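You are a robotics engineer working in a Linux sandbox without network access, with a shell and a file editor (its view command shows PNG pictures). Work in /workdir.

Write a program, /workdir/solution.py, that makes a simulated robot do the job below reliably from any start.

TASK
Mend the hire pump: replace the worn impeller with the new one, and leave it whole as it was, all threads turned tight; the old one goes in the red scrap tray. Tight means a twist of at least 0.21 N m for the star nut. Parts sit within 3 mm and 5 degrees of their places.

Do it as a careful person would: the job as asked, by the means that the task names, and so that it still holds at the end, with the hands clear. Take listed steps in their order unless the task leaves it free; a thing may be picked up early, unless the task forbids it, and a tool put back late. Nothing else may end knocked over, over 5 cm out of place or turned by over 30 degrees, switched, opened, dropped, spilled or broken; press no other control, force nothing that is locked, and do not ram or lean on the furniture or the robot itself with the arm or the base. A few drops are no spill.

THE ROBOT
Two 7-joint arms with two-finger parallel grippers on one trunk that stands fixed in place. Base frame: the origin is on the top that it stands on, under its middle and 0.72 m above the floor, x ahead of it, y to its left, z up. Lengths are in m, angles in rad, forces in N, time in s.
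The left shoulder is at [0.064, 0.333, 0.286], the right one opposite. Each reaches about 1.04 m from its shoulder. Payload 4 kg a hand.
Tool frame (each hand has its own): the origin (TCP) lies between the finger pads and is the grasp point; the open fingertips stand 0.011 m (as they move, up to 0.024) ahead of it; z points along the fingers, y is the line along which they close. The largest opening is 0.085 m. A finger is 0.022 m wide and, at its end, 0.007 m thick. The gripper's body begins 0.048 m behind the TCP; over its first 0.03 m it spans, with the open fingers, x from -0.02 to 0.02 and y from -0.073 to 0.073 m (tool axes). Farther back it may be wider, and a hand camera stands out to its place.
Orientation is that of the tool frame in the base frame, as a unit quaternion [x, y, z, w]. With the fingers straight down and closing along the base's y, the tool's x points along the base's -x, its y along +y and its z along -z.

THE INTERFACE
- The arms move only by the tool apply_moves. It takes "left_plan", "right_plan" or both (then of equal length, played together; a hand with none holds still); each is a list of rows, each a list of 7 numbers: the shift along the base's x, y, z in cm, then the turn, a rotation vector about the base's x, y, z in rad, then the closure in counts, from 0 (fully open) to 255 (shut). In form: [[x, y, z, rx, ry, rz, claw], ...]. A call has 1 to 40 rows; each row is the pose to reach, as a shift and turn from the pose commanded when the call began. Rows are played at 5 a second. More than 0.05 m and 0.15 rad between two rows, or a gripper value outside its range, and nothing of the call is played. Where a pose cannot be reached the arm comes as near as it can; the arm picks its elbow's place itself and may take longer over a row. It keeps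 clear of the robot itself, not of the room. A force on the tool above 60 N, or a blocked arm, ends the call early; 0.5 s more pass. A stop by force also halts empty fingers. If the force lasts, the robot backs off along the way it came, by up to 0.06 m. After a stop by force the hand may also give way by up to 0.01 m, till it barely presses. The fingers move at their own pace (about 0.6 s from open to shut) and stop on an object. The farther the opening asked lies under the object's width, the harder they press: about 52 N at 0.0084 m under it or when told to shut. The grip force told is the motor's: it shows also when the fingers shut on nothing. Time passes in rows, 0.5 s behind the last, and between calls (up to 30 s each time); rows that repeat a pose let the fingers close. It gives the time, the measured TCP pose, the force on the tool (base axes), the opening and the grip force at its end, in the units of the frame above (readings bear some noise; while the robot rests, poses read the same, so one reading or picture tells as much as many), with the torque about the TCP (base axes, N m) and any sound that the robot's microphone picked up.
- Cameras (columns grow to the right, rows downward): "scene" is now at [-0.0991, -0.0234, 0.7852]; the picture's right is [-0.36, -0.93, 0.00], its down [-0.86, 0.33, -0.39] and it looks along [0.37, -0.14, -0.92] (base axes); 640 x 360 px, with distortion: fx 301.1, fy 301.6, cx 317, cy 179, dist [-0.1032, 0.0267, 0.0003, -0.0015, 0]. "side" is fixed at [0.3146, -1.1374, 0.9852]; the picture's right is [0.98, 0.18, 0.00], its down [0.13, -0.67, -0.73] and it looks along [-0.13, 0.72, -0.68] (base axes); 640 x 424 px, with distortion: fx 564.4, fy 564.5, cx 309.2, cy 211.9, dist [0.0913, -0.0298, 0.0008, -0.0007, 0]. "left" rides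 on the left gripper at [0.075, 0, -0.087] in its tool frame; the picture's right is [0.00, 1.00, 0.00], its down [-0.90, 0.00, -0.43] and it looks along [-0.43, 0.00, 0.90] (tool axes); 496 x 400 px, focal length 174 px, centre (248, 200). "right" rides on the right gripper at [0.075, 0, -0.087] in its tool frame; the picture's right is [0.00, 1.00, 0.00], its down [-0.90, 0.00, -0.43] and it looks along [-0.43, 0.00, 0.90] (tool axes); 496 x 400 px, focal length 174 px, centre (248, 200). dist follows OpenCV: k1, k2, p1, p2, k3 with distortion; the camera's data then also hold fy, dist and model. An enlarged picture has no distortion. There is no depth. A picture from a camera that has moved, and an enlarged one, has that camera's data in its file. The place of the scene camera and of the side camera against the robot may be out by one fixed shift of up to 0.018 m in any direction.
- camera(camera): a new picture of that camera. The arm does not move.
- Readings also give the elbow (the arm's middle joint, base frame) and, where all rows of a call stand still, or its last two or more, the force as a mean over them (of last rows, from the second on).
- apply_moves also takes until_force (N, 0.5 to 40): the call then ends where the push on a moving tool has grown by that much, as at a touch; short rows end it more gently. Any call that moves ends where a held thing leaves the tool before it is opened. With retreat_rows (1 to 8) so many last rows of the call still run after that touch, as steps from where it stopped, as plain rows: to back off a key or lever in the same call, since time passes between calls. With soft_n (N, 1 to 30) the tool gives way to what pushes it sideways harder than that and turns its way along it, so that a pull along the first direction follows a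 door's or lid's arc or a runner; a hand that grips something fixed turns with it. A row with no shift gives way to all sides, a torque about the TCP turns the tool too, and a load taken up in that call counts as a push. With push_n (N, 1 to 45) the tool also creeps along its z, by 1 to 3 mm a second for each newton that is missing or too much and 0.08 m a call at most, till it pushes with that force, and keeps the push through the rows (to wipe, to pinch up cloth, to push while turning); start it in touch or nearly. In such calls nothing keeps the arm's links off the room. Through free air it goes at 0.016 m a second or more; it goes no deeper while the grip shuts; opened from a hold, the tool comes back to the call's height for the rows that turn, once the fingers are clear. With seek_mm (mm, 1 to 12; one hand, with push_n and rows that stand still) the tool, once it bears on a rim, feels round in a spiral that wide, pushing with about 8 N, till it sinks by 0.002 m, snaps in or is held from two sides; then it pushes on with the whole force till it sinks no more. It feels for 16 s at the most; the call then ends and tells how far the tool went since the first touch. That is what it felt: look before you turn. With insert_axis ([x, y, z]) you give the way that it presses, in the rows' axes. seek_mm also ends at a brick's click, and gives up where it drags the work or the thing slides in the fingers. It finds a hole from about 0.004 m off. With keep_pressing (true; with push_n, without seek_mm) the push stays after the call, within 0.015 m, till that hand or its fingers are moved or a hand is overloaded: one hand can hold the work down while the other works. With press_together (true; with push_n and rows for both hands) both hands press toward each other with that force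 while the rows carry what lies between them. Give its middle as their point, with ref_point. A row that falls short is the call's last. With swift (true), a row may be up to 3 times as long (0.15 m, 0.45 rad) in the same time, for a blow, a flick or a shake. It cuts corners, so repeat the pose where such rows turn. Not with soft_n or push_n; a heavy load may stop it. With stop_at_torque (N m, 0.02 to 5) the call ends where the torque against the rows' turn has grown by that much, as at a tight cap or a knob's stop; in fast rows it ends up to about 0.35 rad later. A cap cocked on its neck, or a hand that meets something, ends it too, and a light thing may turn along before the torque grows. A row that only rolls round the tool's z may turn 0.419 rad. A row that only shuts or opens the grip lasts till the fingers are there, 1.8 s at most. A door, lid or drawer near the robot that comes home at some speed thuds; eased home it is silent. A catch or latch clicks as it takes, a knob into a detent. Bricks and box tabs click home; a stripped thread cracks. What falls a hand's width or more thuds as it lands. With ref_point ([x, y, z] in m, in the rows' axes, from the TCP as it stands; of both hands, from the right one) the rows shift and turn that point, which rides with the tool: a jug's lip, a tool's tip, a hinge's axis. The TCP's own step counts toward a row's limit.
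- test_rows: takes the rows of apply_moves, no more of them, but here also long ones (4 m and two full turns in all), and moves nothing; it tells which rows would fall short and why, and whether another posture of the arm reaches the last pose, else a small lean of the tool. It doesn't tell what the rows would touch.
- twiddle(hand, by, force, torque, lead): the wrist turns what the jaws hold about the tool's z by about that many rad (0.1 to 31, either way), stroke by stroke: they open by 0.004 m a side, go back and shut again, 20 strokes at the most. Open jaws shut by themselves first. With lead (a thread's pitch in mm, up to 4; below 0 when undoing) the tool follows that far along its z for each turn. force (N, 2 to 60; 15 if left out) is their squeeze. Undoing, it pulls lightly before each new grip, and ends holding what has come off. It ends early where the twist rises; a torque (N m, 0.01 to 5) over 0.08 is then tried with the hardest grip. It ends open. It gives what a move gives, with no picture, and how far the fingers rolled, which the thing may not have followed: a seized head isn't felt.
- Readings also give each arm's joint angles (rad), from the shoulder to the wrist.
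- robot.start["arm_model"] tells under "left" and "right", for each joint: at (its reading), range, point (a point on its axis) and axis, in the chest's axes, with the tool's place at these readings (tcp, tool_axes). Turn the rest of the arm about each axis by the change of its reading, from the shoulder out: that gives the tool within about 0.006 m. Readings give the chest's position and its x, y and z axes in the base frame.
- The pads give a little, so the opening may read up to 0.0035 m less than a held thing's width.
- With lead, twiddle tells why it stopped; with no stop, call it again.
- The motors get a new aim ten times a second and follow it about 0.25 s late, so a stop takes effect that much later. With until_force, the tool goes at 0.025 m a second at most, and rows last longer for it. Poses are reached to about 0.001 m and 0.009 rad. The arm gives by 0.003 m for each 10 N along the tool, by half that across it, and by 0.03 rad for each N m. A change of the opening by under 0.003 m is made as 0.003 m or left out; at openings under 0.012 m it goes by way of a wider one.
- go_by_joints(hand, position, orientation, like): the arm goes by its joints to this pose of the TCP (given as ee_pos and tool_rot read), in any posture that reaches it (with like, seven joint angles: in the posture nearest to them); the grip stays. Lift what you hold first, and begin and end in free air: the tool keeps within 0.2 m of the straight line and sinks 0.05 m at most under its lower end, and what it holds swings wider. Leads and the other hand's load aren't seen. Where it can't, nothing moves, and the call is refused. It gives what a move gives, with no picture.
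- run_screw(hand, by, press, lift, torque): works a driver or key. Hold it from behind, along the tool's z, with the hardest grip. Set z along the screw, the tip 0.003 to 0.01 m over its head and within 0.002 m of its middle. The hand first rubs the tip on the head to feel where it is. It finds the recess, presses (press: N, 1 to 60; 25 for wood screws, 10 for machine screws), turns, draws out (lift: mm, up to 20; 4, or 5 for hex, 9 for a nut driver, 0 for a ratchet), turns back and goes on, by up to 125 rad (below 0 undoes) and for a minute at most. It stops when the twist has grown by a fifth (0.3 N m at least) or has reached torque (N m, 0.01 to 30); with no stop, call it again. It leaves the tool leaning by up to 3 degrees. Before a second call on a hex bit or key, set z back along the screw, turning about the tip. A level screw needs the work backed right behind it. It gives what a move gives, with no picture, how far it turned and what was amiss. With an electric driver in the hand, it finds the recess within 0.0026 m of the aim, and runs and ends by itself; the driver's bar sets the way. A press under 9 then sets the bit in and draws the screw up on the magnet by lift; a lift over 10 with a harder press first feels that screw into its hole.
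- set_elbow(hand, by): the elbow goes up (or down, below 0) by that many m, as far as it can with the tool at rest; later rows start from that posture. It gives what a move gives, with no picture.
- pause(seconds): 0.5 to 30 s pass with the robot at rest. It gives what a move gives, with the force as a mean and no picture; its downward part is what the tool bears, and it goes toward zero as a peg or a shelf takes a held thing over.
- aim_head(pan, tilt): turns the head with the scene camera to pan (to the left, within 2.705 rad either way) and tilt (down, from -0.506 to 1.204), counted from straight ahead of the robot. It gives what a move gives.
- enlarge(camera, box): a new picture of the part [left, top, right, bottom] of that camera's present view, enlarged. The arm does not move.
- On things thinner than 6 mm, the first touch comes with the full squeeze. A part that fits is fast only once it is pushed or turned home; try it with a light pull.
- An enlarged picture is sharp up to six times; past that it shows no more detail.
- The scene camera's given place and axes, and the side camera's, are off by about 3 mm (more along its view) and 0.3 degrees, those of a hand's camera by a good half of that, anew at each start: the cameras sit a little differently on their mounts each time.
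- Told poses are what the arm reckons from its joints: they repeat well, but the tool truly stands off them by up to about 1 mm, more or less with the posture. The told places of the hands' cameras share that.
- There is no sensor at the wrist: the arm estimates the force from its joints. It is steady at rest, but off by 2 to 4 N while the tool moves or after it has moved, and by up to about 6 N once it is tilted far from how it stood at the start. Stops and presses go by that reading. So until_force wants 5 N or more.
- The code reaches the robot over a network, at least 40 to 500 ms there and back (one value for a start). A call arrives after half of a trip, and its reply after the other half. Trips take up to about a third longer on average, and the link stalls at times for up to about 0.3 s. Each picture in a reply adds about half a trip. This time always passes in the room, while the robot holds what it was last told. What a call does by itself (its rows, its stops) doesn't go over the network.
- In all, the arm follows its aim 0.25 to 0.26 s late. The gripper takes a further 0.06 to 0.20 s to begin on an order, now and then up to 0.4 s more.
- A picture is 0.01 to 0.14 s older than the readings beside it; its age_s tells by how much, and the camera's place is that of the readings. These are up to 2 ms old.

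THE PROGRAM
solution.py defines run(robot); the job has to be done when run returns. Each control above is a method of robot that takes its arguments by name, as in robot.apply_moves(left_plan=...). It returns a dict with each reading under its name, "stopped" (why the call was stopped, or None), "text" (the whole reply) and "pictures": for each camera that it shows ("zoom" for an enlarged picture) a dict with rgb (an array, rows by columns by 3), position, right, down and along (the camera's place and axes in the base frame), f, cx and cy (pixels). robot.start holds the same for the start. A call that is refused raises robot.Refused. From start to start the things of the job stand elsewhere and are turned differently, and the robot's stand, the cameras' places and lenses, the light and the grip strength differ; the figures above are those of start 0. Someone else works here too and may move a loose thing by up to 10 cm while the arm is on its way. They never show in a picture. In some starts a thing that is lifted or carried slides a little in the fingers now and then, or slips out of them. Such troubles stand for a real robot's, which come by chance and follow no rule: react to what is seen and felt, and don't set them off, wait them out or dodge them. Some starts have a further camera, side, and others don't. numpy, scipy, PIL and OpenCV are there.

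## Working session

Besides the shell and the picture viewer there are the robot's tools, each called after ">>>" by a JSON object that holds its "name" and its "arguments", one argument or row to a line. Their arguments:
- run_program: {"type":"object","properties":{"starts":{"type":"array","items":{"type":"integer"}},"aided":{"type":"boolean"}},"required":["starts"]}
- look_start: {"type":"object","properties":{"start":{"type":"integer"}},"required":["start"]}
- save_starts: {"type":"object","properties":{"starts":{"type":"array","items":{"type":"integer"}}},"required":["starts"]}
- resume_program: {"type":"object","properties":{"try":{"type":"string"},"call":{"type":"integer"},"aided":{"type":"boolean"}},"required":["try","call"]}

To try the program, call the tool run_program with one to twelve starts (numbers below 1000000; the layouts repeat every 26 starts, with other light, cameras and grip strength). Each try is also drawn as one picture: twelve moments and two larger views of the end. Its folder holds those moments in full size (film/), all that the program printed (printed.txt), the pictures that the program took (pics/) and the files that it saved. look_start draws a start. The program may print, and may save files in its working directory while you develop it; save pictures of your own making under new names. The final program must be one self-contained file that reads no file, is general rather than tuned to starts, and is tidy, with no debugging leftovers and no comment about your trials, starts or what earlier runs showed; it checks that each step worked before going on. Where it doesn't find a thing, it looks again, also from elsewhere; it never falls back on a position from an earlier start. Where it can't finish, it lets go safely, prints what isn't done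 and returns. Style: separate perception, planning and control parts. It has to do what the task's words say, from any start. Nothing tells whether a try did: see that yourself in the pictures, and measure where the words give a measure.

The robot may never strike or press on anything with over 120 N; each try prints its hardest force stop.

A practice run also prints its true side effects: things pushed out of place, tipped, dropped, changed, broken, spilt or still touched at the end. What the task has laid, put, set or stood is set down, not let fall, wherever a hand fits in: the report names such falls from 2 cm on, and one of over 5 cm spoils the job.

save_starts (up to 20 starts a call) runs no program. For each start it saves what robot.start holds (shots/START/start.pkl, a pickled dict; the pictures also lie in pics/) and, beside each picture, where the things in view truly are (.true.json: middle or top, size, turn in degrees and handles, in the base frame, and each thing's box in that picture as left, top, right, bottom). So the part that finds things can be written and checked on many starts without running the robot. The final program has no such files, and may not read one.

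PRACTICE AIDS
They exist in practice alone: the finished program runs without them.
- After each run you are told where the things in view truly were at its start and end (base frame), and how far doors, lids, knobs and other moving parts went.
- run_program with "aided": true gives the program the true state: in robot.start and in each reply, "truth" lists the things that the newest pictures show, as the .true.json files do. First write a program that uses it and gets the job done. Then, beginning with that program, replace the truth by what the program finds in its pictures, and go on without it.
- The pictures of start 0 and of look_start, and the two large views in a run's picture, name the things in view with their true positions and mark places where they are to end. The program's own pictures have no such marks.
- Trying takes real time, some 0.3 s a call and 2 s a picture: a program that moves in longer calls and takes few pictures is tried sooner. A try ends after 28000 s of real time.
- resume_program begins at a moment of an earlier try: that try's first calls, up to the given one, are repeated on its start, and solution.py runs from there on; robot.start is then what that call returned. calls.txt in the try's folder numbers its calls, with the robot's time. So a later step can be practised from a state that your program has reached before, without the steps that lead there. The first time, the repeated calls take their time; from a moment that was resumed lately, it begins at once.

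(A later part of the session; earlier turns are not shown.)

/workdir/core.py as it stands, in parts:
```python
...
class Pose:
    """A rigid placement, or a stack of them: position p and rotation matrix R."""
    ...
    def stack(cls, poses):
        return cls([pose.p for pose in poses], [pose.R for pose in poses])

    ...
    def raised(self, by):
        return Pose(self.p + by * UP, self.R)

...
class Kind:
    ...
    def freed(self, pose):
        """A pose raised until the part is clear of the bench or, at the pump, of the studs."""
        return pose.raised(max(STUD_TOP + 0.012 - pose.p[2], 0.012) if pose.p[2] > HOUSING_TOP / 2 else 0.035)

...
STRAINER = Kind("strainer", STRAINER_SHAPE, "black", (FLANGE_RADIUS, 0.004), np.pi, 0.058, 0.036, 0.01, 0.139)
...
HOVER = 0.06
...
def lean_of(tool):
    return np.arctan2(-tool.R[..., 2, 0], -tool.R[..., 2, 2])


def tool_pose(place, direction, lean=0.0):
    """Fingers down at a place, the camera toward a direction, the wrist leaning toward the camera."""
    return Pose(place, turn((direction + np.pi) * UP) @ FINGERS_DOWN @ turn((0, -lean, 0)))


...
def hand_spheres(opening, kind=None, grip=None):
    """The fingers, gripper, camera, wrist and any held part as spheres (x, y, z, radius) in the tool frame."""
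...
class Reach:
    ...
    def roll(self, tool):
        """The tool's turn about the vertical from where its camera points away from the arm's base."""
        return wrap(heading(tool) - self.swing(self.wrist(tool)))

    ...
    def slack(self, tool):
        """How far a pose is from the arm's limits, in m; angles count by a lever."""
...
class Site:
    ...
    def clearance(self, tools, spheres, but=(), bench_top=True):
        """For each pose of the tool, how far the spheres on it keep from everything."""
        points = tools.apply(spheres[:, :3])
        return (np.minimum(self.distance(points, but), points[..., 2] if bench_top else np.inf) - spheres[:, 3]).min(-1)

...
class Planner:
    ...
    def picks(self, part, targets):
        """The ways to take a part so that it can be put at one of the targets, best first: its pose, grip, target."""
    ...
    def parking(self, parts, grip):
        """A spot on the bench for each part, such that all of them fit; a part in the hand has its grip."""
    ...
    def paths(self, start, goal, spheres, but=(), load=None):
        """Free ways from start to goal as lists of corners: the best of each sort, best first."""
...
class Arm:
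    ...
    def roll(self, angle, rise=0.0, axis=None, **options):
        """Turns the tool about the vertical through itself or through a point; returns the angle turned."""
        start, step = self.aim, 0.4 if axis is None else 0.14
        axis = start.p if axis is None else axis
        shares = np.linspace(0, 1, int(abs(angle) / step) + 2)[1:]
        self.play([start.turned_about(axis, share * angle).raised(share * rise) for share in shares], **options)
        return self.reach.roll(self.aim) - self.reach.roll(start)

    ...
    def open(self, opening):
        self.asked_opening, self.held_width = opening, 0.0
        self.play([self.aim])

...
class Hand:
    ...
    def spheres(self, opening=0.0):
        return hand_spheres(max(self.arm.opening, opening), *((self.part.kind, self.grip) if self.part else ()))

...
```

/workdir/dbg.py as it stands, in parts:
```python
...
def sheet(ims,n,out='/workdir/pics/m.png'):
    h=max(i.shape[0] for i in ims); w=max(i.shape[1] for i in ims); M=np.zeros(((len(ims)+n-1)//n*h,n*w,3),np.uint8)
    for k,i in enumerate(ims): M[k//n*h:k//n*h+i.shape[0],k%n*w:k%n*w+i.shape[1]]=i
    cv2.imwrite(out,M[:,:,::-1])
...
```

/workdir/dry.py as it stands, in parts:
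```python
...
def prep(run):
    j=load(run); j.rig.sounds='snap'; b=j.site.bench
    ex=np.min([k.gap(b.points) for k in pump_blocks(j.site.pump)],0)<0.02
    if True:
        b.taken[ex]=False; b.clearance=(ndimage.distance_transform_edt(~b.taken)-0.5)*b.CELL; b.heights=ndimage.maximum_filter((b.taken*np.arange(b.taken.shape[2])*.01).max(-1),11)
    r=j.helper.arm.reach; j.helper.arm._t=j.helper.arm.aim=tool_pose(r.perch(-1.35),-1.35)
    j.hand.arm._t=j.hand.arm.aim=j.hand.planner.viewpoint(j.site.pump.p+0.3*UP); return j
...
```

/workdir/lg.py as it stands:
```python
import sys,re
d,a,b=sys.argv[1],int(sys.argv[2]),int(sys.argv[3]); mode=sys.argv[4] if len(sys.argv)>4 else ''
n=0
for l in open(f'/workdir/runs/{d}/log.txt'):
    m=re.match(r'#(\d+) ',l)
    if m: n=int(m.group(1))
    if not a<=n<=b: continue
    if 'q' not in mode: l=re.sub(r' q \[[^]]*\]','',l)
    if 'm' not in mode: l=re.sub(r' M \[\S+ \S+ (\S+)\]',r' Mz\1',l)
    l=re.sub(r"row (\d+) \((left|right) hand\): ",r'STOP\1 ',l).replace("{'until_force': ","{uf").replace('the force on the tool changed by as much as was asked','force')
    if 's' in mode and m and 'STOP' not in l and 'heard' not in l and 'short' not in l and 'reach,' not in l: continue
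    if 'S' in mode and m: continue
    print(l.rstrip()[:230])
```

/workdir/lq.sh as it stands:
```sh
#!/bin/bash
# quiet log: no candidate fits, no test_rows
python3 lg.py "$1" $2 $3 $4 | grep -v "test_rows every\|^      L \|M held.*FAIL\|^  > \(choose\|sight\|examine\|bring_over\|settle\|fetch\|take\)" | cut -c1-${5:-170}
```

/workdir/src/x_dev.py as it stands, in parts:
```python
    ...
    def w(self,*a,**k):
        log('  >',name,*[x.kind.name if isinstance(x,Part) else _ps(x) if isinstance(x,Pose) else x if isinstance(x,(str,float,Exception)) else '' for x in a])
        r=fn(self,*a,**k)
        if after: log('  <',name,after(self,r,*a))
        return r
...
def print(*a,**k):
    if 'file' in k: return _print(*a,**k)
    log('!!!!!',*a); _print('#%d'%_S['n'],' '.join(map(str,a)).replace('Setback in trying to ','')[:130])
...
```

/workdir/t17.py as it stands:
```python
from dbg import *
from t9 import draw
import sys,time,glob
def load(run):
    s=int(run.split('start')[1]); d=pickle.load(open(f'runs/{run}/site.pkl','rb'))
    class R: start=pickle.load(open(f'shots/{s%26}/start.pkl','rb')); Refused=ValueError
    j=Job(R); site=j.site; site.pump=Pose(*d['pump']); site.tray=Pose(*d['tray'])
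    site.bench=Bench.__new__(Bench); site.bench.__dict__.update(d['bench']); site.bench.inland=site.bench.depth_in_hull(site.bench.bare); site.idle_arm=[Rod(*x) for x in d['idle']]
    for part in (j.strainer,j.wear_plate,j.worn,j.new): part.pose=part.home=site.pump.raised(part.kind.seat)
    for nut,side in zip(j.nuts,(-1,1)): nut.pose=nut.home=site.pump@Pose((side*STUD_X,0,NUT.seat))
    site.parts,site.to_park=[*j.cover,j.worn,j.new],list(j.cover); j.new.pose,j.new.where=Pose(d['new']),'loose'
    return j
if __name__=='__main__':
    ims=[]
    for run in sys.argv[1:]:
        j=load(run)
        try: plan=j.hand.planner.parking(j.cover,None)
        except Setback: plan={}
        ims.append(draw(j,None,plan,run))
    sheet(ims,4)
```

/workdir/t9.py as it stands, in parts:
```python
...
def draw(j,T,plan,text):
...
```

```bash
cd /workdir && sed -n 175,214p runs/039_start2019/log.txt | cut -c1-250; echo ------; grep -n '^#10[0-9] \|^#11[0-2] \|^#19[5-9] \|^#20[0-9] ' runs/039_start2021/log.txt | cut -c1-230
```

```text
===== take off the star nut real 271
#141 test_rows every row is in reach
#142 l t258 10r [-0.3 -0.7 210.9] 1.31 0  -> [519.5 -21.6 300.0] h30.1 l0.1 F [1.5 0.3 -1.2] M [-0.21 0.20 -0.16] w85.2 q [1.0 0.8 1.0 0.9 -0.6 1.7 -0.8]  
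#143 camera 
#144 test_rows every row is in reach
#145 l t261 8r [-289.2 180.1 0.0] -0.52 0  -> [231.2 158.7 299.9] h0.0 l0.5 F [2.5 -1.0 -0.2] M [0.10 0.31 -0.17] w85.2 q [1.9 -0.3 0.8 2.0 0.2 1.3 -1.1]  
#146 camera 
  > unscrew star nut
#147 test_rows every row is in reach
#148 test_rows every row is in reach
#149 test_rows every row is in reach
#150 l t266 20r [60.5 -111.1 -68.0] -2.69 123  -> [290.7 47.1 231.8] h-153.9 l0.3 F [1.4 1.2 0.4] M [-0.28 0.26 0.03] w44.1 q [3.0 -0.7 1.6 1.9 0.7 1.3 1.1]  
#151 l t268 1r [0.1 0.1 -34.9] -0.00 123  -> [290.7 47.1 196.8] h-153.8 l0.2 F [2.0 0.0 1.0] M [-0.08 0.30 0.03] w44.1 q [3.1 -0.7 1.7 2.0 0.8 1.2 1.0]  
#152 l t269 5r [0.0 0.0 -24.9] 0.00 123 {'until_force': 10} -> [293.3 46.5 182.8] h-153.3 l0.3 F [0.5 0.6 1.3] M [-0.22 0.03 0.03] w44.1 q [3.1 -0.8 1.6 2.0 0.8 1.2 0.9]  ['left hand out of reach, approached as far as the arm can: row 4 (row 4: joint
#153 l t270 1r [0.0 0.0 0.0] 0.00 255  -> [292.3 48.9 183.1] h-153.4 l0.3 F [-2.2 5.5 1.8] M [-0.02 0.15 -0.04] w29.1 q [3.1 -0.8 1.6 2.0 0.8 1.3 0.9]  
#154 l t272 9r [0.0 0.0 0.6] 3.60 255  -> [291.4 49.5 183.4] h-103.9 l0.3 F [-4.2 5.7 2.4] M [0.08 0.31 0.04] w29.1 q [3.1 -0.7 1.7 2.0 0.8 1.2 0.1]  ['left hand out of reach, approached as far as the arm can: row 3 (row 3: joint 1 at its end (1 is a
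#155 l t274 1r [0.0 0.0 0.0] 0.00 123  -> [291.4 49.6 183.3] h-103.9 l0.3 F [1.4 1.0 -0.2] M [-0.14 0.16 0.06] w44.1 q [3.1 -0.7 1.7 2.0 0.8 1.2 0.1]  
#156 l t278 10r [0.0 0.0 0.0] -3.60 123  -> [294.0 48.2 183.8] h81.0 l0.7 F [0.3 0.6 -0.4] M [-0.24 -0.01 0.00] w44.1 q [3.1 -0.9 1.6 2.0 0.9 1.3 3.1]  ['left hand out of reach, approached as far as the arm can: row 9 (row 9: joint 1, 7 at its end (1
#157 l t279 1r [0.1 0.1 0.0] 0.00 123  -> [294.1 48.2 183.9] h81.1 l0.6 F [0.4 0.6 -0.4] M [-0.23 0.01 0.03] w44.1 q [3.1 -0.9 1.6 2.0 0.9 1.3 3.1]  
!!!!! Setback in trying to take off the star nut: the arm fell short
  > recover the arm fell short
#158 l t281 1r [0.0 0.0 0.0] 0.00 81  -> [294.1 48.2 183.9] h81.1 l0.6 F [0.4 0.6 -0.4] M [-0.22 -0.04 0.01] w57.9 q [3.1 -0.9 1.6 2.0 0.9 1.3 3.1]  
#159 l t282 5r [0.0 0.0 60.0] 0.00 81  -> [294.5 48.1 244.3] h81.1 l0.6 F [0.5 0.7 -0.8] M [-0.08 0.11 -0.07] w57.9 q [3.0 -0.9 1.4 1.9 0.8 1.5 3.1]  
#160 l t284 7r [-36.0 43.4 191.8] 0.00 81  -> [258.3 92.3 435.2] h81.1 l0.7 F [1.9 -0.6 -1.3] M [0.04 0.27 -0.21] w57.9 q [3.0 -0.7 1.0 1.5 0.6 2.0 3.1]  
  > turn_back
#161 l t287 go_by_joints [0.0 0.0 0.0] 0.00 0 {'hand': 'left', 'position': [0.24601459477825144, 0.1372783518570921, 0.4803766616244236], 'orientation': [0.43978733884223564, 0.8959983481405553, -0.03689113225903184, 0.04912332525498823], 'like': [2.
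#162 l t290 go_by_joints [0.0 0.0 0.0] 0.00 0 {'hand': 'left', 'position': [0.2216209295829964, 0.15031543126577082, 0.5001689488019804], 'orientation': [0.05931041832668646, 0.9939088801814537, -0.059794522006325554, 0.07107761470672215], 'like': [2
#163 l t292 go_by_joints [0.0 0.0 0.0] 0.00 0 {'hand': 'left', 'position': [0.20939213909717413, 0.13489435403053687, 0.49315604650350675], 'orientation': [-0.3261192536998414, 0.9407725260881535, -0.06519559435041057, 0.06590008346936764], 'like': [
#164 l t295 go_by_joints [0.0 0.0 0.0] 0.00 0 {'hand': 'left', 'position': [0.2233270933730956, 0.10847775757579187, 0.4632011037792493], 'orientation': [-0.6662234123023756, 0.7432558185314869, -0.04661886068199071, 0.03929166512100824], 'like': [1.
#165 l t297 go_by_joints [0.0 0.0 0.0] 0.00 0 {'hand': 'left', 'position': [0.2623290088929296, 0.09020350953546741, 0.4193287085950477], 'orientation': [0.9077995810880273, -0.41940405775078865, 6.323785608202248e-05, 0.0003910492920872564], 'like':
#166 test_rows every row is in reach
#167 l t300 11r [256.7 -111.9 -119.2] 1.39 0  -> [519.5 -21.7 299.9] h30.1 l0.1 F [1.7 0.8 0.3] M [-0.19 0.42 -0.15] w84.9 q [0.9 0.7 0.5 0.9 -0.3 1.6 -1.0]  
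#168 camera 
      T star nut (0.291, 0.048, 0.155) -176.0 0 [0.143, 0.167]
#169 test_rows every row is in reach
#170 l t303 8r [-289.2 180.2 0.1] -0.53 0  -> [228.7 159.5 300.2] h-0.3 l0.6 F [1.3 -0.2 0.3] M [0.17 0.17 -0.03] w84.9 q [1.1 -0.2 0.3 2.0 0.1 1.3 -0.9]  
#171 camera 
  > unscrew star nut
#172 test_rows every row is in reach
#173 test_rows every row is in reach
------
123:#100 l t174 1r [0.0 0.0 0.0] 0.00 123  -> [472.0 -63.2 176.2] h59.8 l0.6 F [-0.9 -0.8 0.2] M [-0.05 -0.16 -0.03] w44.5 q [1.2 0.9 1.0 1.3 -0.7 1.4 -1.3]  
124:#101 l t178 10r [0.0 0.0 0.0] -3.60 123  -> [472.4 -62.7 175.5] h-146.6 l0.4 F [-0.8 0.6 0.2] M [0.04 0.10 -0.15] w44.5 q [0.3 0.9 -1.0 1.2 0.8 1.4 1.3]  
125:#102 l t179 1r [-3.2 -1.2 0.1] -0.00 123  -> [469.0 -64.4 176.2] h-147.0 l0.6 F [-0.7 0.6 -0.3] M [0.10 -0.03 -0.30] w44.5 q [0.3 0.9 -1.0 1.2 0.8 1.4 1.3]  
126:#103 l t180 1r [0.0 0.0 0.0] 0.00 255  -> [468.4 -63.1 176.1] h-147.0 l0.4 F [-2.9 3.1 -0.2] M [0.28 -0.13 -0.40] w29.2 q [0.3 0.9 -1.0 1.2 0.8 1.4 1.3]  
127:#104 l t184 9r [0.0 0.0 0.6] 3.59 255  -> [475.2 -57.9 176.9] h59.6 l0.5 F [5.5 9.1 -0.7] M [0.31 -0.02 -0.10] w29.2 q [1.2 0.9 1.0 1.3 -0.7 1.4 -1.3]  
128:#105 l t186 7r [0.0 0.0 6.0] 0.00 255 {'until_force': 8} -> [475.2 -58.0 176.9] h59.8 l0.5 F [-2.1 1.9 -0.9] M [0.13 0.03 -0.09] w29.2 q [1.2 0.9 1.0 1.3 -0.7 1.4 -1.3] row 7 (left hand): the force on the tool changed by as mu
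129:#106 l t186 1r [0.0 0.0 -0.1] 0.00 255  -> [475.3 -58.0 176.9] h59.8 l0.4 F [-1.4 1.1 -0.9] M [0.12 -0.01 -0.08] w29.2 q [1.2 0.9 1.0 1.3 -0.7 1.4 -1.3]  
130:#107 l t188 1r [0.0 0.0 0.0] 0.00 123  -> [475.3 -58.0 177.0] h59.8 l0.4 F [-1.0 0.6 -1.0] M [0.09 0.04 -0.08] w43.9 q [1.2 0.9 1.0 1.3 -0.7 1.4 -1.3]  
131:#108 l t191 9r [0.0 0.0 0.0] -3.59 123  -> [476.1 -58.3 177.2] h-146.1 l0.3 F [-0.7 -0.6 -0.7] M [0.00 -0.10 -0.05] w43.9 q [0.3 0.9 -1.0 1.2 0.7 1.4 1.3]  
132:#109 l t192 1r [2.0 3.2 -0.2] 0.00 123  -> [477.1 -54.8 175.9] h-146.0 l1.1 F [-1.0 -0.2 -0.4] M [-0.02 -0.14 -0.05] w43.9 q [0.3 0.9 -1.0 1.2 0.7 1.4 1.3]  
135:#110 l t194 1r [0.0 0.0 0.0] 0.00 82  -> [477.2 -54.8 177.0] h-146.0 l1.0 F [-1.0 -0.1 -0.5] M [-0.10 -0.15 -0.05] w58.1 q [0.3 0.9 -1.0 1.2 0.7 1.4 1.3]  
136:#111 l t195 5r [0.0 0.0 60.0] 0.00 82  -> [476.8 -54.9 237.1] h-146.0 l1.1 F [-0.2 -1.2 -1.1] M [0.31 -0.21 -0.28] w58.1 q [0.3 0.9 -1.0 1.1 0.7 1.5 1.4]  
137:#112 test_rows every row is in reach
238:#195 l t355 7r [0.0 0.0 6.0] 0.00 255 {'until_force': 8} -> [361.3 48.0 176.0] h61.6 l1.0 F [-1.4 0.3 0.9] M [0.14 -0.15 -0.18] w29.6 q [3.1 -0.7 1.9 1.8 0.8 1.2 -2.5] row 6 (left hand): the force on the tool changed by as muc
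239:#196 l t356 1r [0.0 0.0 0.1] 0.00 255  -> [361.3 48.1 176.0] h61.3 l1.0 F [-1.2 -0.3 0.7] M [0.21 -0.14 -0.19] w29.6 q [3.1 -0.7 1.9 1.8 0.8 1.2 -2.5]  
240:#197 l t357 1r [0.0 0.0 0.0] 0.00 123  -> [361.4 48.1 176.0] h61.3 l1.0 F [-0.9 0.4 0.5] M [0.13 -0.23 -0.19] w43.9 q [3.1 -0.7 1.9 1.8 0.8 1.2 -2.5]  
241:#198 l t361 10r [0.0 0.0 0.0] -3.61 123  -> [361.5 48.1 175.9] h-145.7 l0.8 F [-0.4 -0.7 0.2] M [-0.05 0.04 -0.08] w43.9 q [3.1 -1.2 1.3 1.9 1.1 1.7 0.7]  
242:#199 l t362 1r [-2.9 -2.4 -0.1] -0.00 123  -> [358.8 45.7 176.2] h-146.0 l0.5 F [-0.5 -0.3 0.0] M [-0.04 0.25 -0.06] w43.9 q [3.1 -1.1 1.4 1.9 1.1 1.6 0.7]  
243:#200 l t364 1r [0.0 0.0 0.0] 0.00 255  -> [358.0 47.2 176.5] h-145.9 l0.7 F [-1.8 1.8 0.9] M [0.05 0.17 -0.05] w29.2 q [3.1 -1.1 1.4 1.9 1.1 1.6 0.7]  
244:#201 l t368 9r [0.0 0.0 0.6] 3.58 255  -> [364.3 53.5 176.8] h60.3 l0.7 F [8.3 14.8 3.7] M [-0.01 -0.31 -0.11] w28.9 q [3.1 -0.7 1.9 1.8 0.8 1.2 -2.5]  
245:#202 l t369 7r [0.0 0.0 6.0] 0.00 255 {'until_force': 8} -> [364.3 53.5 176.8] h60.4 l0.7 F [-0.3 0.6 1.1] M [-0.07 -0.13 -0.08] w28.9 q [3.1 -0.7 1.9 1.8 0.8 1.2 -2.5] row 5 (left hand): the force on the tool changed by as mu
246:#203 l t370 1r [0.0 0.0 -0.0] 0.00 255  -> [364.3 53.5 176.8] h60.3 l0.7 F [-0.3 0.4 1.1] M [-0.08 -0.16 -0.08] w28.9 q [3.1 -0.7 1.9 1.8 0.8 1.2 -2.5]  
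247:#204 l t371 1r [0.0 0.0 0.0] 0.00 123  -> [364.3 53.5 176.8] h60.3 l0.7 F [-0.2 -0.1 1.1] M [-0.07 -0.14 -0.12] w43.9 q [3.1 -0.7 1.9 1.8 0.8 1.2 -2.5]  
248:#205 l t375 9r [0.0 0.0 0.0] -3.59 123  -> [364.2 53.7 176.8] h-145.6 l0.9 F [0.7 -0.1 0.0] M [-0.23 0.01 -0.21] w43.9 q [3.1 -1.2 1.3 1.9 1.2 1.7 0.7]  
249:#206 l t376 1r [1.5 3.0 -0.2] 0.00 123  -> [365.8 56.5 177.3] h-145.4 l1.1 F [-0.3 -1.0 -0.6] M [0.05 -0.08 -0.17] w43.9 q [3.0 -1.2 1.3 1.9 1.2 1.7 0.7]  
252:#207 l t377 1r [0.0 0.0 0.0] 0.00 82  -> [365.7 56.6 177.3] h-145.4 l1.1 F [-0.4 -1.0 -0.4] M [0.04 -0.11 -0.17] w58.1 q [3.0 -1.2 1.3 1.9 1.2 1.7 0.7]  
253:#208 l t379 5r [0.0 0.0 60.0] 0.00 82  -> [365.6 56.8 237.4] h-145.4 l1.1 F [0.8 -0.4 0.0] M [-0.04 0.04 -0.17] w58.1 q [3.0 -1.0 1.3 1.8 1.0 1.7 0.8]  
254:#209 l t381 8r [-74.7 66.7 198.4] 0.00 82  -> [291.3 123.5 435.4] h-145.6 l1.1 F [-1.1 -0.2 -0.7] M [0.00 -0.03 -0.23] w58.1 q [2.6 -0.5 1.2 1.5 0.4 1.8 1.2]  
```

```bash
cd /workdir && sh lq.sh 039_start2021 392 430 q 210
```

```text
  < choose ('(207.7 70.4 0.0 y30.0 t0.0)', 'lean -0.00', '(415.7 -6.2 134.0 y135.2 t0.0)')
  < choose ('(207.7 70.4 0.0 y30.0 t0.0)', 'lean -0.00', '(415.7 -6.2 134.0 y135.2 t0.0)')
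#399 l t639 1r [0.0 0.0 0.0] 0.03 46  -> [416.2 -7.3 204.3] h-43.1 l0.2 F [0.2 -0.8 0.1] Mz-0.18 w70.0 q [1.0 0.5 0.4 1.5 -0.2 1.1 0.2]
#400 l t641 5r [-208.3 77.3 0.1] -0.30 46  -> [207.3 70.8 204.5] h-60.3 l0.5 F [1.1 -0.6 0.7] Mz-0.19 w70.0 q [1.3 0.1 0.2 2.1 -0.0 0.9 0.0]
#401 l t642 3r [0.1 -0.1 -113.5] 0.00 46  -> [208.0 70.9 91.0] h-59.9 l0.1 F [0.2 -0.1 0.2] Mz0.01 w70.0 q [1.2 0.4 0.2 2.3 -0.2 0.5 0.2]
#402 enlarge [140, 97, 356, 272]
      T new impeller (0.417, -0.007, 0.132) -147.0 0 [0.114, 0.15]
      M seen wear plate d(-0.2 0.0 0.0 y0.0 t0.0) sup 0.64 col 1.00 ok
  < sight ('(207.5 70.4 0.0 y30.0 t0.0)', 'loose')
#403 l t644 1r [-0.3 -0.1 -30.0] 0.00 46  -> [207.1 70.2 61.0] h-60.0 l0.2 F [0.0 -0.2 -0.2] Mz-0.07 w70.0 q [1.2 0.5 0.2 2.3 -0.2 0.4 0.2]
#404 l t646 7r [0.0 0.0 -30.0] 0.00 46 {uf10} -> [207.0 70.7 31.0] h-59.9 l0.3 F [-1.1 -0.5 -0.6] Mz-0.03 w70.0 q [1.2 0.5 0.1 2.3 -0.3 0.3 0.3]
#405 l t647 1r [0.0 0.0 0.0] 0.00 255  -> [207.8 70.2 31.4] h-59.8 l0.3 F [-0.8 -1.1 -1.2] Mz-0.02 w10.9 q [1.2 0.5 0.1 2.3 -0.3 0.3 0.3]
!!!!! Setback in trying to refit the wear plate: the fingers did not close on it
  > recover the fingers did not close on it
#406 l t648 1r [0.0 0.0 0.0] 0.00 181  -> [207.9 70.3 31.3] h-59.8 l0.3 F [-0.2 -0.4 -1.4] Mz-0.01 w24.5 q [1.2 0.5 0.1 2.3 -0.3 0.3 0.3]
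#407 l t650 5r [0.0 0.0 60.0] 0.00 181  -> [207.1 70.3 91.8] h-59.9 l0.1 F [-0.3 -0.9 -0.7] Mz-0.31 w24.5 q [1.2 0.4 0.2 2.3 -0.2 0.5 0.2]
#409 l t653 8r [0.2 0.1 208.8] 1.05 0  -> [207.8 70.6 300.0] h0.0 l0.2 F [0.4 -1.5 -1.2] Mz-0.01 w84.7 q [1.4 -0.0 0.4 1.9 0.0 1.3 -1.1]
#410 camera
      T wear plate (0.223, 0.079, 0.012) 30.0 0 [0.0, 0.023]
#412 l t656 8r [-0.7 46.5 -148.9] -1.05 0  -> [206.7 116.8 151.1] h-59.9 l0.2 F [-0.6 -0.8 0.5] Mz-0.17 w84.7 q [1.4 0.1 0.5 2.3 -0.1 0.7 0.2]
#413 enlarge [111, 15, 369, 223]
#415 l t658 5r [82.4 157.4 0.0] 0.52 0  -> [288.6 274.7 151.2] h-29.9 l0.4 F [-0.3 -0.3 -0.2] Mz-0.19 w84.7 q [0.9 0.1 0.7 2.4 -0.1 0.7 0.4]
#416 enlarge [240, 17, 496, 223]
#418 l t659 1r [0.0 0.0 30.0] 0.00 0  -> [289.0 273.9 181.1] h-30.0 l0.3 F [-0.4 -0.1 -0.8] Mz-0.18 w84.7 q [1.0 -0.0 0.7 2.3 0.0 0.8 0.3]
#419 l t663 10r [121.8 -411.4 39.8] -0.69 0  -> [410.5 -136.9 221.3] h-69.1 l0.2 F [-0.9 0.2 -0.6] Mz-0.10 w84.7 q [1.1 0.7 0.4 1.1 -0.3 1.4 0.5]
#420 l t666 11r [0.1 -0.1 -0.1] -1.41 0  -> [411.1 -137.0 221.9] h-150.3 l0.3 F [0.1 -0.2 -0.6] Mz-0.17 w84.7 q [1.0 0.7 0.1 1.1 -0.1 1.3 1.7]
#421 enlarge [286, 39, 496, 209]
      M seen wear plate d(-13.0 10.5 0.0 y29.7 t0.0) sup 0.55 col 1.00 ok
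      M held wear plate d(-5.6 6.4 8.0 y29.8 t0.1) sup 0.61 col 1.00 ok
      M held wear plate d(-0.1 -3.9 4.0 y-2.1 t13.1) sup 0.61 col 1.00 ok
      M held wear plate d(1.1 -0.3 4.2 y30.4 t4.5) sup 0.61 col 1.00 ok
      M held wear plate d(1.0 -1.4 -1.2 y-28.5 t1.5) sup 0.55 col 1.00 ok
      M held wear plate d(0.2 4.2 0.3 y2.7 t13.4) sup 0.47 col 1.00 ok
      M held wear plate d(0.6 1.8 8.7 y-80.7 t10.8) sup 0.61 col 1.00 ok
      M held wear plate d(-0.3 2.2 7.0 y72.0 t9.6) sup 0.61 col 1.00 ok
      M held wear plate d(0.6 3.2 -1.1 y-65.0 t9.2) sup 0.47 col 1.00 ok
      LOOSE wear plate 3 (222.0 79.0 0.8 y29.8 t0.1) 12.4s
  < examine ('[234.8 69.0 5.0]', '(222.0 79.0 0.0 y29.8 t0.0)', 'loose')
  < choose ('(222.0 79.0 0.0 y29.8 t0.0)', 'lean -0.00', '(415.7 -6.2 134.0 y135.2 t0.0)')
  < choose ('(222.0 79.0 0.0 y29.8 t0.0)', 'lean -0.00', '(415.7 -6.2 134.0 y135.2 t0.0)')
#429 l t684 12r [-188.9 216.2 -70.2] 1.57 46  -> [222.0 79.2 151.6] h-60.3 l0.1 F [-0.1 0.1 -0.3] Mz-0.15 w70.0 q [1.4 0.2 0.5 2.2 -0.2 0.7 0.2]
#430 l t685 2r [0.0 -0.1 -60.2] 0.00 46  -> [222.9 79.5 90.8] h-59.9 l0.3 F [0.6 -0.4 -0.5] Mz-0.07 w70.0 q [1.3 0.4 0.4 2.3 -0.3 0.5 0.4]
```

```bash
cd /workdir && python3 lg.py 039_start2021 56 104 q | grep '^#' | grep -v test_rows | cut -c1-150
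```

```text
#56 camera
#60 l t92 22r [0.0 0.0 0.0] -2.84 123  -> [289.4 199.0 300.2] h-132.8 l0.2 F [-0.5 -0.6 -0.3] Mz-0.09 w44.5 q [0.7 -0.1 0.2 2.0 0.0 1.3 1.8]
#61 l t94 8r [181.6 -260.3 -68.0] -0.24 123  -> [471.6 -61.1 231.3] h-146.6 l0.1 F [-0.2 0.4 -1.0] Mz-0.06 w44.5 q [0.8 0.7 0.1 1.1 -0.1 1.3 1.9]
#62 l t95 1r [-0.2 -0.0 -34.8] -0.00 123  -> [471.0 -60.9 197.3] h-146.5 l0.2 F [-0.8 -1.0 0.1] Mz-0.04 w44.5 q [0.8 0.7 0.1 1.2 -0.1 1.2 1.9]
#63 l t97 6r [0.0 0.0 -25.1] 0.00 123 {uf10} -> [470.9 -60.9 171.9] h-146.5 l0.2 F [-0.7 -0.2 -0.1] Mz0.04 w44.5 q [0.8 0.7 0.1 1.3 -0.1 1.2 1.9]
#64 l t98 1r [0.0 0.0 0.0] 0.00 255  -> [471.5 -61.8 172.0] h-146.8 l0.3 F [0.9 -2.9 0.3] Mz0.18 w29.2 q [0.8 0.7 0.1 1.3 -0.1 1.2 1.9]
#65 l t102 9r [0.0 0.0 0.6] 3.60 255  -> [473.9 -60.6 172.4] h59.6 l0.1 F [4.7 -2.1 0.0] Mz-0.19 w29.2 q [1.3 0.9 1.2 1.3 -0.8 1.4 -1.2]
#66 l t104 1r [0.0 0.0 0.0] 0.00 123  -> [474.1 -60.5 172.4] h59.7 l0.2 F [-0.3 0.1 -0.1] Mz-0.19 w43.9 q [1.3 0.9 1.2 1.3 -0.8 1.4 -1.2]
#67 l t107 10r [0.0 0.0 0.0] -3.60 123  -> [471.3 -61.2 172.3] h-147.1 l0.1 F [0.6 0.0 -0.3] Mz-0.26 w43.9 q [0.3 1.0 -1.1 1.2 0.9 1.4 1.3]
#68 l t108 1r [0.0 -0.1 0.0] -0.00 123  -> [471.2 -61.2 172.4] h-146.9 l0.2 F [1.0 -0.3 -0.2] Mz-0.24 w43.9 q [0.3 1.0 -1.1 1.2 0.9 1.4 1.3]
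#69 l t110 1r [0.0 0.0 0.0] 0.00 255  -> [471.2 -61.2 172.5] h-146.9 l0.2 F [0.8 -0.2 0.1] Mz-0.25 w29.6 q [0.3 1.0 -1.1 1.2 0.9 1.4 1.3]
#70 l t114 10r [0.0 0.0 0.6] 3.60 255  -> [473.7 -60.7 172.9] h59.7 l0.1 F [2.9 1.0 -0.8] Mz-0.20 w29.6 q [1.2 0.9 1.1 1.3 -0.8 1.4 -1.3]
#71 l t115 1r [0.0 0.0 0.0] 0.00 123  -> [471.5 -61.3 173.4] h59.7 l0.2 F [0.3 0.2 0.0] Mz-0.16 w44.5 q [1.3 0.9 1.1 1.3 -0.8 1.4 -1.3]
#72 l t118 9r [0.0 0.0 0.0] -3.60 123  -> [471.6 -61.4 173.2] h-146.9 l0.2 F [-0.5 -0.6 0.0] Mz-0.17 w43.9 q [0.3 1.0 -1.3 1.2 1.0 1.5 1.2]
#73 l t119 1r [-0.1 0.0 0.1] -0.00 123  -> [471.5 -61.5 173.3] h-146.6 l0.2 F [-0.4 -0.7 0.1] Mz-0.15 w43.9 q [0.3 1.0 -1.3 1.2 1.0 1.5 1.2]
#74 l t120 1r [0.0 0.0 0.0] 0.00 255  -> [471.1 -61.2 173.7] h-146.6 l0.3 F [-0.4 -0.8 0.2] Mz-0.24 w29.6 q [0.3 1.0 -1.3 1.2 1.0 1.5 1.2]
#75 l t124 9r [0.0 0.0 0.6] 3.60 255  -> [473.8 -60.6 174.0] h59.9 l0.4 F [4.7 1.0 -0.8] Mz-0.34 w29.6 q [1.3 1.0 1.4 1.3 -1.0 1.5 -1.2]
#76 l t126 1r [0.0 0.0 0.0] 0.00 123  -> [473.8 -60.7 174.1] h60.2 l0.4 F [0.2 -0.4 -0.6] Mz-0.34 w44.5 q [1.3 1.0 1.4 1.3 -1.0 1.5 -1.2]
#77 l t129 9r [0.0 0.0 0.0] -3.60 123  -> [471.4 -61.0 173.5] h-146.6 l0.1 F [-0.3 0.3 0.3] Mz-0.05 w44.5 q [0.3 1.1 -1.3 1.2 1.0 1.5 1.2]
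#78 l t130 1r [-0.1 0.1 -0.0] -0.00 123  -> [470.9 -61.3 173.4] h-146.5 l0.1 F [-0.2 0.0 0.2] Mz-0.09 w44.5 q [0.3 1.1 -1.3 1.2 1.0 1.5 1.2]
#79 l t132 1r [0.0 0.0 0.0] 0.00 255  -> [471.0 -61.5 173.5] h-146.5 l0.1 F [-0.3 0.1 0.2] Mz-0.07 w29.9 q [0.3 1.1 -1.3 1.2 1.0 1.5 1.2]
#80 l t135 9r [0.0 0.0 0.6] 3.60 255  -> [474.0 -60.6 174.4] h59.7 l0.5 F [4.1 0.0 -0.7] Mz-0.03 w29.9 q [1.3 1.0 1.4 1.3 -1.0 1.5 -1.2]
#81 l t136 1r [0.0 0.0 0.0] 0.00 123  -> [474.0 -60.7 174.5] h59.9 l0.4 F [-0.8 -0.8 -0.7] Mz-0.03 w44.5 q [1.3 1.0 1.4 1.3 -1.0 1.5 -1.2]
#82 l t140 10r [0.0 0.0 0.0] -3.60 123  -> [471.5 -61.6 174.4] h-147.0 l0.1 F [-0.1 0.4 0.3] Mz-0.16 w44.5 q [0.3 0.9 -1.0 1.2 0.8 1.4 1.3]
#83 l t141 1r [0.0 0.0 0.1] 0.00 123  -> [471.3 -61.6 173.9] h-146.6 l0.1 F [-0.3 0.6 0.4] Mz-0.16 w44.5 q [0.3 0.9 -1.0 1.2 0.8 1.4 1.3]
#84 l t143 1r [0.0 0.0 0.0] 0.00 255  -> [471.3 -61.5 174.1] h-146.6 l0.0 F [-0.2 0.5 0.3] Mz-0.16 w29.9 q [0.3 0.9 -1.0 1.2 0.8 1.4 1.3]
#85 l t146 9r [0.0 0.0 0.6] 3.60 255  -> [473.8 -60.3 174.7] h59.7 l0.3 F [4.3 -0.1 -0.3] Mz-0.03 w29.9 q [1.2 0.9 1.0 1.3 -0.7 1.4 -1.3]
#86 l t148 1r [0.0 0.0 0.0] 0.00 123  -> [473.8 -60.5 174.9] h59.7 l0.3 F [-0.4 0.0 -0.5] Mz-0.10 w44.9 q [1.2 0.9 1.0 1.3 -0.7 1.4 -1.3]
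#87 l t151 10r [0.0 0.0 0.0] -3.60 123  -> [470.6 -61.6 175.3] h-147.0 l0.1 F [-0.7 -0.4 -0.6] Mz-0.07 w44.9 q [0.3 1.0 -1.1 1.2 0.8 1.4 1.3]
#88 l t152 1r [-0.1 0.1 0.1] 0.00 123  -> [470.7 -61.3 174.8] h-146.6 l0.0 F [-0.4 -0.5 -0.8] Mz-0.08 w44.9 q [0.3 1.0 -1.1 1.2 0.8 1.4 1.3]
#89 l t154 1r [0.0 0.0 0.0] 0.00 255  -> [470.9 -61.5 175.1] h-146.8 l0.0 F [0.3 -1.4 -0.4] Mz-0.08 w29.9 q [0.3 1.0 -1.1 1.2 0.8 1.4 1.3]
#90 l t157 9r [0.0 0.0 0.6] 3.60 255  -> [474.0 -60.1 175.6] h59.6 l0.5 F [2.8 0.6 -0.5] Mz-0.25 w29.9 q [1.3 1.0 1.4 1.3 -1.0 1.5 -1.2]
#91 l t159 7r [0.0 0.0 6.0] 0.00 255 {uf8} -> [474.0 -60.2 175.6] h59.7 l0.4 F [-2.1 0.9 -0.3] Mz-0.18 w29.9 q [1.3 1.0 1.4 1.3 -1.0 1.5 -1.2] STOP7 f
#92 l t160 1r [0.0 0.0 -0.2] 0.00 255  -> [474.1 -60.2 175.6] h59.7 l0.4 F [-1.2 0.3 -0.3] Mz-0.20 w29.9 q [1.3 1.0 1.4 1.3 -1.0 1.5 -1.2]
#93 l t161 1r [0.0 0.0 0.0] 0.00 123  -> [474.1 -60.2 175.7] h59.7 l0.4 F [-1.1 0.1 -0.4] Mz-0.20 w44.5 q [1.3 1.0 1.4 1.3 -1.0 1.5 -1.2]
#94 l t164 9r [0.0 0.0 0.0] -3.60 123  -> [474.4 -60.0 175.4] h-146.6 l0.8 F [-0.7 -0.5 -0.7] Mz-0.28 w44.5 q [0.3 1.1 -1.3 1.2 1.0 1.5 1.2]
#95 l t165 1r [0.1 0.0 0.0] 0.00 123  -> [474.2 -60.0 175.3] h-146.6 l0.5 F [-0.6 0.0 -0.2] Mz-0.28 w44.5 q [0.3 1.1 -1.3 1.2 1.0 1.5 1.2]
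#96 l t166 1r [0.0 0.0 0.0] 0.00 255  -> [473.6 -59.5 175.7] h-146.6 l0.6 F [-1.2 2.4 0.7] Mz-0.33 w29.6 q [0.3 1.1 -1.3 1.2 1.0 1.5 1.2]
#97 l t170 10r [0.0 0.0 0.6] 3.60 255  -> [472.0 -63.1 176.1] h59.7 l0.5 F [-3.3 -2.7 0.3] Mz-0.10 w29.6 q [1.2 0.9 1.0 1.3 -0.7 1.4 -1.3]
#98 l t172 7r [0.0 0.0 6.0] 0.00 255 {uf8} -> [472.0 -63.1 176.1] h59.8 l0.6 F [-1.5 0.1 0.2] Mz-0.07 w29.6 q [1.2 0.9 1.0 1.3 -0.7 1.4 -1.3] STOP7 fo
#99 l t173 1r [0.0 0.0 -0.2] 0.00 255  -> [472.0 -63.1 176.1] h59.8 l0.6 F [-1.4 -0.2 0.2] Mz-0.06 w29.6 q [1.2 0.9 1.0 1.3 -0.7 1.4 -1.3]
#100 l t174 1r [0.0 0.0 0.0] 0.00 123  -> [472.0 -63.2 176.2] h59.8 l0.6 F [-0.9 -0.8 0.2] Mz-0.03 w44.5 q [1.2 0.9 1.0 1.3 -0.7 1.4 -1.3]
#101 l t178 10r [0.0 0.0 0.0] -3.60 123  -> [472.4 -62.7 175.5] h-146.6 l0.4 F [-0.8 0.6 0.2] Mz-0.15 w44.5 q [0.3 0.9 -1.0 1.2 0.8 1.4 1.3]
#102 l t179 1r [-3.2 -1.2 0.1] -0.00 123  -> [469.0 -64.4 176.2] h-147.0 l0.6 F [-0.7 0.6 -0.3] Mz-0.30 w44.5 q [0.3 0.9 -1.0 1.2 0.8 1.4 1.3]
#103 l t180 1r [0.0 0.0 0.0] 0.00 255  -> [468.4 -63.1 176.1] h-147.0 l0.4 F [-2.9 3.1 -0.2] Mz-0.40 w29.2 q [0.3 0.9 -1.0 1.2 0.8 1.4 1.3]
#104 l t184 9r [0.0 0.0 0.6] 3.59 255  -> [475.2 -57.9 176.9] h59.6 l0.5 F [5.5 9.1 -0.7] Mz-0.10 w29.2 q [1.2 0.9 1.0 1.3 -0.7 1.4 -1.3]
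```

```bash
cd /workdir && cat > t39.py <<'EOF'
import re,glob,sys,numpy as np
# offset of the TCP from the stud at each grip on a nut, and side force at the end of a wind
for f in sorted(glob.glob(sys.argv[1])):
    L=open(f).read().split('\n'); studs=[]; offs=[]; F=[]
    for l in L:
        m=re.match(r'\s+T star nut \(([-\d.]+), ([-\d.]+), 0.155',l)
        if m and len(studs)<2: studs.append(np.array([float(m[1]),float(m[2])])*1000)
        m=re.match(r'#(\d+) . t\d+ (\d+)r \[[^\]]*\] ([-\d.]+) 255 .*-> \[([^\]]*)\].* F \[([^\]]*)\].* w([\d.]+)',l)
        if m and studs:
            p=np.array(m[4].split(),float); d=min(np.linalg.norm(p[:2]-s) for s in studs)
            if d<15 and 168<p[2]<186 and 26<float(m[6])<33:
                if m[2]=='1' and float(m[3])==0: offs.append(d)
                F.append(np.linalg.norm(np.array(m[5].split(),float)[:2]))
    if offs: print(f[5:-8],len(offs),'off',np.percentile(offs,[50,90,100]).round(1),'F',np.percentile(F,[50,90,100]).round(1))
EOF
python3 t39.py 'runs/03[69]*/log.txt'
```

```text
036_start1012 54 off [0.9 1.4 1.6] F [2.7 5.5 7.3]
036_start1019 63 off [0.6 0.9 1.2] F [2.6 5.1 6.9]
036_start1022 54 off [0.5 1.1 1.9] F [2.6 5.2 7.6]
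036_start1025 54 off [0.8 1.2 1.9] F [2.2 4.9 8.4]
036_start1027 54 off [0.6 0.8 1.3] F [2.7 5.5 8.8]
036_start1028 54 off [0.6 0.9 1.4] F [3.5 5.  7.8]
036_start1030 54 off [1.3 1.9 2.2] F [2.5 5.  7.5]
036_start1031 54 off [0.4 1.2 2.5] F [2.6 5.1 8.1]
036_start104 62 off [1.1 1.5 1.7] F [2.7 4.6 6.3]
036_start397 54 off [0.9 1.3 2.1] F [3.3 5.8 9.1]
036_start500 55 off [0.7 1.1 1.3] F [2.2 4.4 6.5]
036_start521 62 off [0.4 0.8 1. ] F [2.6 5.2 8.2]
039_start1031 54 off [0.5 1.  2.6] F [3.  5.1 6.8]
039_start2015 54 off [1.3 1.9 2.3] F [2.1 4.1 5.9]
039_start2019 34 off [0.4 1.5 1.7] F [3.9 6.3 7.7]
039_start2021 54 off [1.2 3.1 6. ] F [ 3.6  5.8 17. ]
```

```bash
cd /workdir && cat t9.py | head -50; cat > t40.py <<'EOF'
from dry import *
j=prep('039_start2019'); h=j.hand; site=j.site
for n,p in zip(j.nuts,[(0.5195,-0.0216,0),(0.1607,0.0594,0)]): n.pose=Pose(p); n.where='loose'; site.to_park.remove(n)
h.arm._t=h.arm.aim=tool_pose((0.2308,0.1589,0.2997),0)
ims=[]
for i in range(3):
    plan=h.planner.parking([j.strainer,j.wear_plate],None)
    print({k.kind.name:(v.p.round(3),round(np.degrees(v.yaw))) for k,v in plan.items()})
    ims.append(draw(j,None,plan,str(i)))
    spot=plan[j.strainer]
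    P=h.planner.picks(j.strainer,[spot]); print(len(P),'picks')
    for source,grip,target in P[:8]:
        kind=STRAINER
        print('  lean %.2f roll %.2f -> %.2f'%(lean_of(source@grip),h.arm.reach.roll(source@grip),h.arm.reach.roll(target@grip)),end=' ')
        a=next(h.planner.paths(h.arm.aim,(source@grip).raised(HOVER),h.spheres(kind.grip_width+0.022)),None)
        b=next(h.planner.paths(kind.freed(source)@grip,kind.freed(target)@grip,hand_spheres(kind.grip_width,kind,grip),[j.strainer]),None)
        sp=hand_spheres(kind.grip_width,kind,grip)
        print(a is not None,b is not None,'clear at target %.4f'%site.clearance(Pose.stack([kind.freed(target)@grip]),sp,[j.strainer])[0],'slack %.3f'%h.arm.reach.slack(target@grip))
    j.strainer.shunned.append(spot)
sheet(ims,3)
EOF
python3 t40.py
```

```text
from dbg import *
from topview import truths
import time,sys
ims=[]
def mksite(s):
    st,V,T=survey(s); Z=[v for v in V if v.kind=='zoom']
    rough=find_pump(V[0]); pump,c=calibrate(Z,rough)
    H=[v for v in V if v.kind=='left' and not v.first]; S=[v for v in V if v.kind=='scene' and not v.first]
    for v in H: v.correct(c)
    seen,sup=fit(PUMP_LID,[S[-1]],rough,(.008,.008,0)); sh=pump.p-seen.p
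    for v in S: v.correct(np.array([*(sh@v.told.R),0,0,0]))
    class R: start=st; Refused=ValueError
    j=Job(R); j.site.pump=pump=facing_outlet(pump,H)
    j.site.idle_arm=[Rod((.06,-.33,.286),(.06,-.33,.7),.055),Rod((.06,-.33,.7),(.128,-.63,.745),.055),Rod((.128,-.63,.745),(.128,-.63,.436),.09)]
    j.hand.find=lambda p:p.where=='lost' and print('NOT FOUND')
    j.place_parts(H+S); j.site.bench=Bench(S+H,j.site.blocks(),pump)
    for t in truths(s): T.setdefault(t['name'],t)
    return j,T
def draw(j,T,plan,text):
    b=j.site.bench
    hgt=(b.taken*np.arange(1,b.taken.shape[2]+1)).max(-1)
    im=np.zeros(hgt.shape+(3,),np.uint8); im[b.bare]=(200,170,130); im[hgt>0]=cv2.applyColorMap((hgt*8).astype(np.uint8),cv2.COLORMAP_JET)[:,:,::-1][hgt>0]
    im[np.min([k.gap(b.points) for k in j.site.blocks()],0)<=0]=(90,90,90)
    K=3.4; im=cv2.resize(im[::-1,::-1],None,fx=K,fy=K,interpolation=cv2.INTER_NEAREST); px=lambda q:(int((.905-q[1])*100*K),int((.905-q[0])*100*K))
    for part,P in plan.items():
        for x,r in part.kind.footprint: cv2.circle(im,px(P.apply([x,0,0])),int(r*100*K),{'star nut':(255,0,0),'strainer':(0,0,0),'wear plate':(255,255,255)}[part.kind.name],2)
    im=im[50:460,70:560].copy(); cv2.putText(im,text,(5,20),0,.6,(255,255,255),1); return im
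def lean(g): return round(float(np.degrees(np.arccos(np.clip(-g.R[2,2],-1,1)))))
if __name__=='__main__':
  for s in SURVEYS:
    j,T=mksite(s); P=j.hand.planner; t0=time.time()
    print(s,'imp err',np.round((j.new.pose.p-T['new impeller']['centre'])[:2]*1000,1),end=' ')
    try: plan=P.parking(j.cover,None)
    except Setback as e: print(e); plan={}
    t1=time.time()
    L=[]
    for part,tg in [(p,[plan[p]]) for p in (j.strainer,j.wear_plate) if plan]+[(j.worn,j.tray_spots()),(j.new,[j.new.home])]:
        w=P.picks(part,tg); L.append((len(w),lean(w[0][1]) if w else None))
    print('t %.1f %.1f'%(t1-t0,time.time()-t1),L,'stroke',[round(np.ptp(P.stroke(n.home.p+.029*UP,.015)),1) for n in j.nuts])
    ims.append(draw(j,T,plan,str(s)))
  sheet(ims,4)
{'wear plate': (array([0.1 , 0.16, 0.  ]), -150), 'strainer': (array([-0.07,  0.15,  0.  ]), -120)}
1 picks
  lean -0.45 roll 1.95 -> -2.07 True False clear at target 0.0218 slack 0.002
{'wear plate': (array([0.08, 0.16, 0.  ]), -150), 'strainer': (array([ 0.64, -0.32,  0.  ]), -120)}
1 picks
  lean 0.60 roll 1.25 -> -2.74 True True clear at target 0.0174 slack 0.001
{'wear plate': (array([0.04, 0.16, 0.  ]), 60), 'strainer': (array([0.17, 0.27, 0.  ]), 90)}
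2 picks
  lean 0.45 roll 1.33 -> 0.23 True True clear at target 0.0077 slack 0.010
  lean 0.60 roll 1.25 -> 0.20 True True clear at target 0.0077 slack 0.047
```

```bash
cd /workdir; cat dbg.py | head -30; python3 - <<'EOF'
import re
s=open('solution.py').read()
print('dev build in solution.py:', '_LOG' in s)
EOF
```

```text
import json,cv2,numpy as np,pickle
import core
from core import *
np.set_printoptions(precision=4,suppress=True,linewidth=200)
MOUNT=Pose([0.0753,0,-0.0867],np.column_stack([[0,1,0],[-0.9028,0,-0.43],[-0.43,0,0.9028]]))
def loadpic(path):
    p=json.load(open(path+'.json')); p={k:(np.array(v) if isinstance(v,list) else v) for k,v in p.items()}
    p['rgb']=cv2.imread(path+'.png')[:,:,::-1].copy(); return p
def handview(path,w=0.085):
    p=loadpic(path); return View(p,camera_pose(p)@MOUNT.inverse(),w)
def overlay(view,items,k=2,crop=None,text=''):
    im=cv2.resize(view.rgb,None,fx=k,fy=k,interpolation=cv2.INTER_CUBIC)
    for shape,pose,*col in items:
        keep=shape.visible_from(pose.inverse().apply(view.camera.p))&view.shows(pose.apply(shape.points))
        for u in view.project(pose.apply(shape.points[keep])):
            cv2.circle(im,tuple(int(x) for x in np.rint(((u+0.5)*k-0.5)*16)),14,col[0] if col else (0,255,0),-1,cv2.LINE_AA,4)
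    if crop is not None:
        c=((view.project(items[0][1].p+items[0][0].height/2*UP)+0.5)*k).astype(int); h=crop//2
        im=cv2.copyMakeBorder(im,h,h,h,h,cv2.BORDER_CONSTANT); c=np.clip(c,0,np.array(im.shape[1::-1])-crop); im=im[c[1]:c[1]+crop,c[0]:c[0]+crop].copy()
    cv2.putText(im,text,(4,16),0,0.5,(255,0,255),1); return im
def sheet(ims,n,out='/workdir/pics/m.png'):
    h=max(i.shape[0] for i in ims); w=max(i.shape[1] for i in ims); M=np.zeros(((len(ims)+n-1)//n*h,n*w,3),np.uint8)
    for k,i in enumerate(ims): M[k//n*h:k//n*h+i.shape[0],k%n*w:k%n*w+i.shape[1]]=i
    cv2.imwrite(out,M[:,:,::-1])
def ps(p): return '(%.1f %.1f %.1f | yaw %.1f tilt %.1f)'%(*(p.p*1000),np.degrees(p.yaw),np.degrees(p.tilt))
def survey(s,run='017'):
    rec=pickle.load(open(f'/workdir/runs/{run}_start{s}/survey.pkl','rb')); st=rec[0][1]
    tool=lambda r,h:Pose(r[h+'_ee_pos'],Rotation.from_quat(r[h+'_tool_rot']).as_matrix())
    mounts={h:tool(st,h).inverse()@camera_pose(st['pictures'][h]) for h in('left','right')}
    out=[]; T={}
dev build in solution.py: True
```

```bash
cd /workdir && cp v_038_final.txt solution.py && python3 -c "
import cv2; im=cv2.imread('pics/m.png'); print(im.shape)"
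```

```text
(410, 1470, 3)
```

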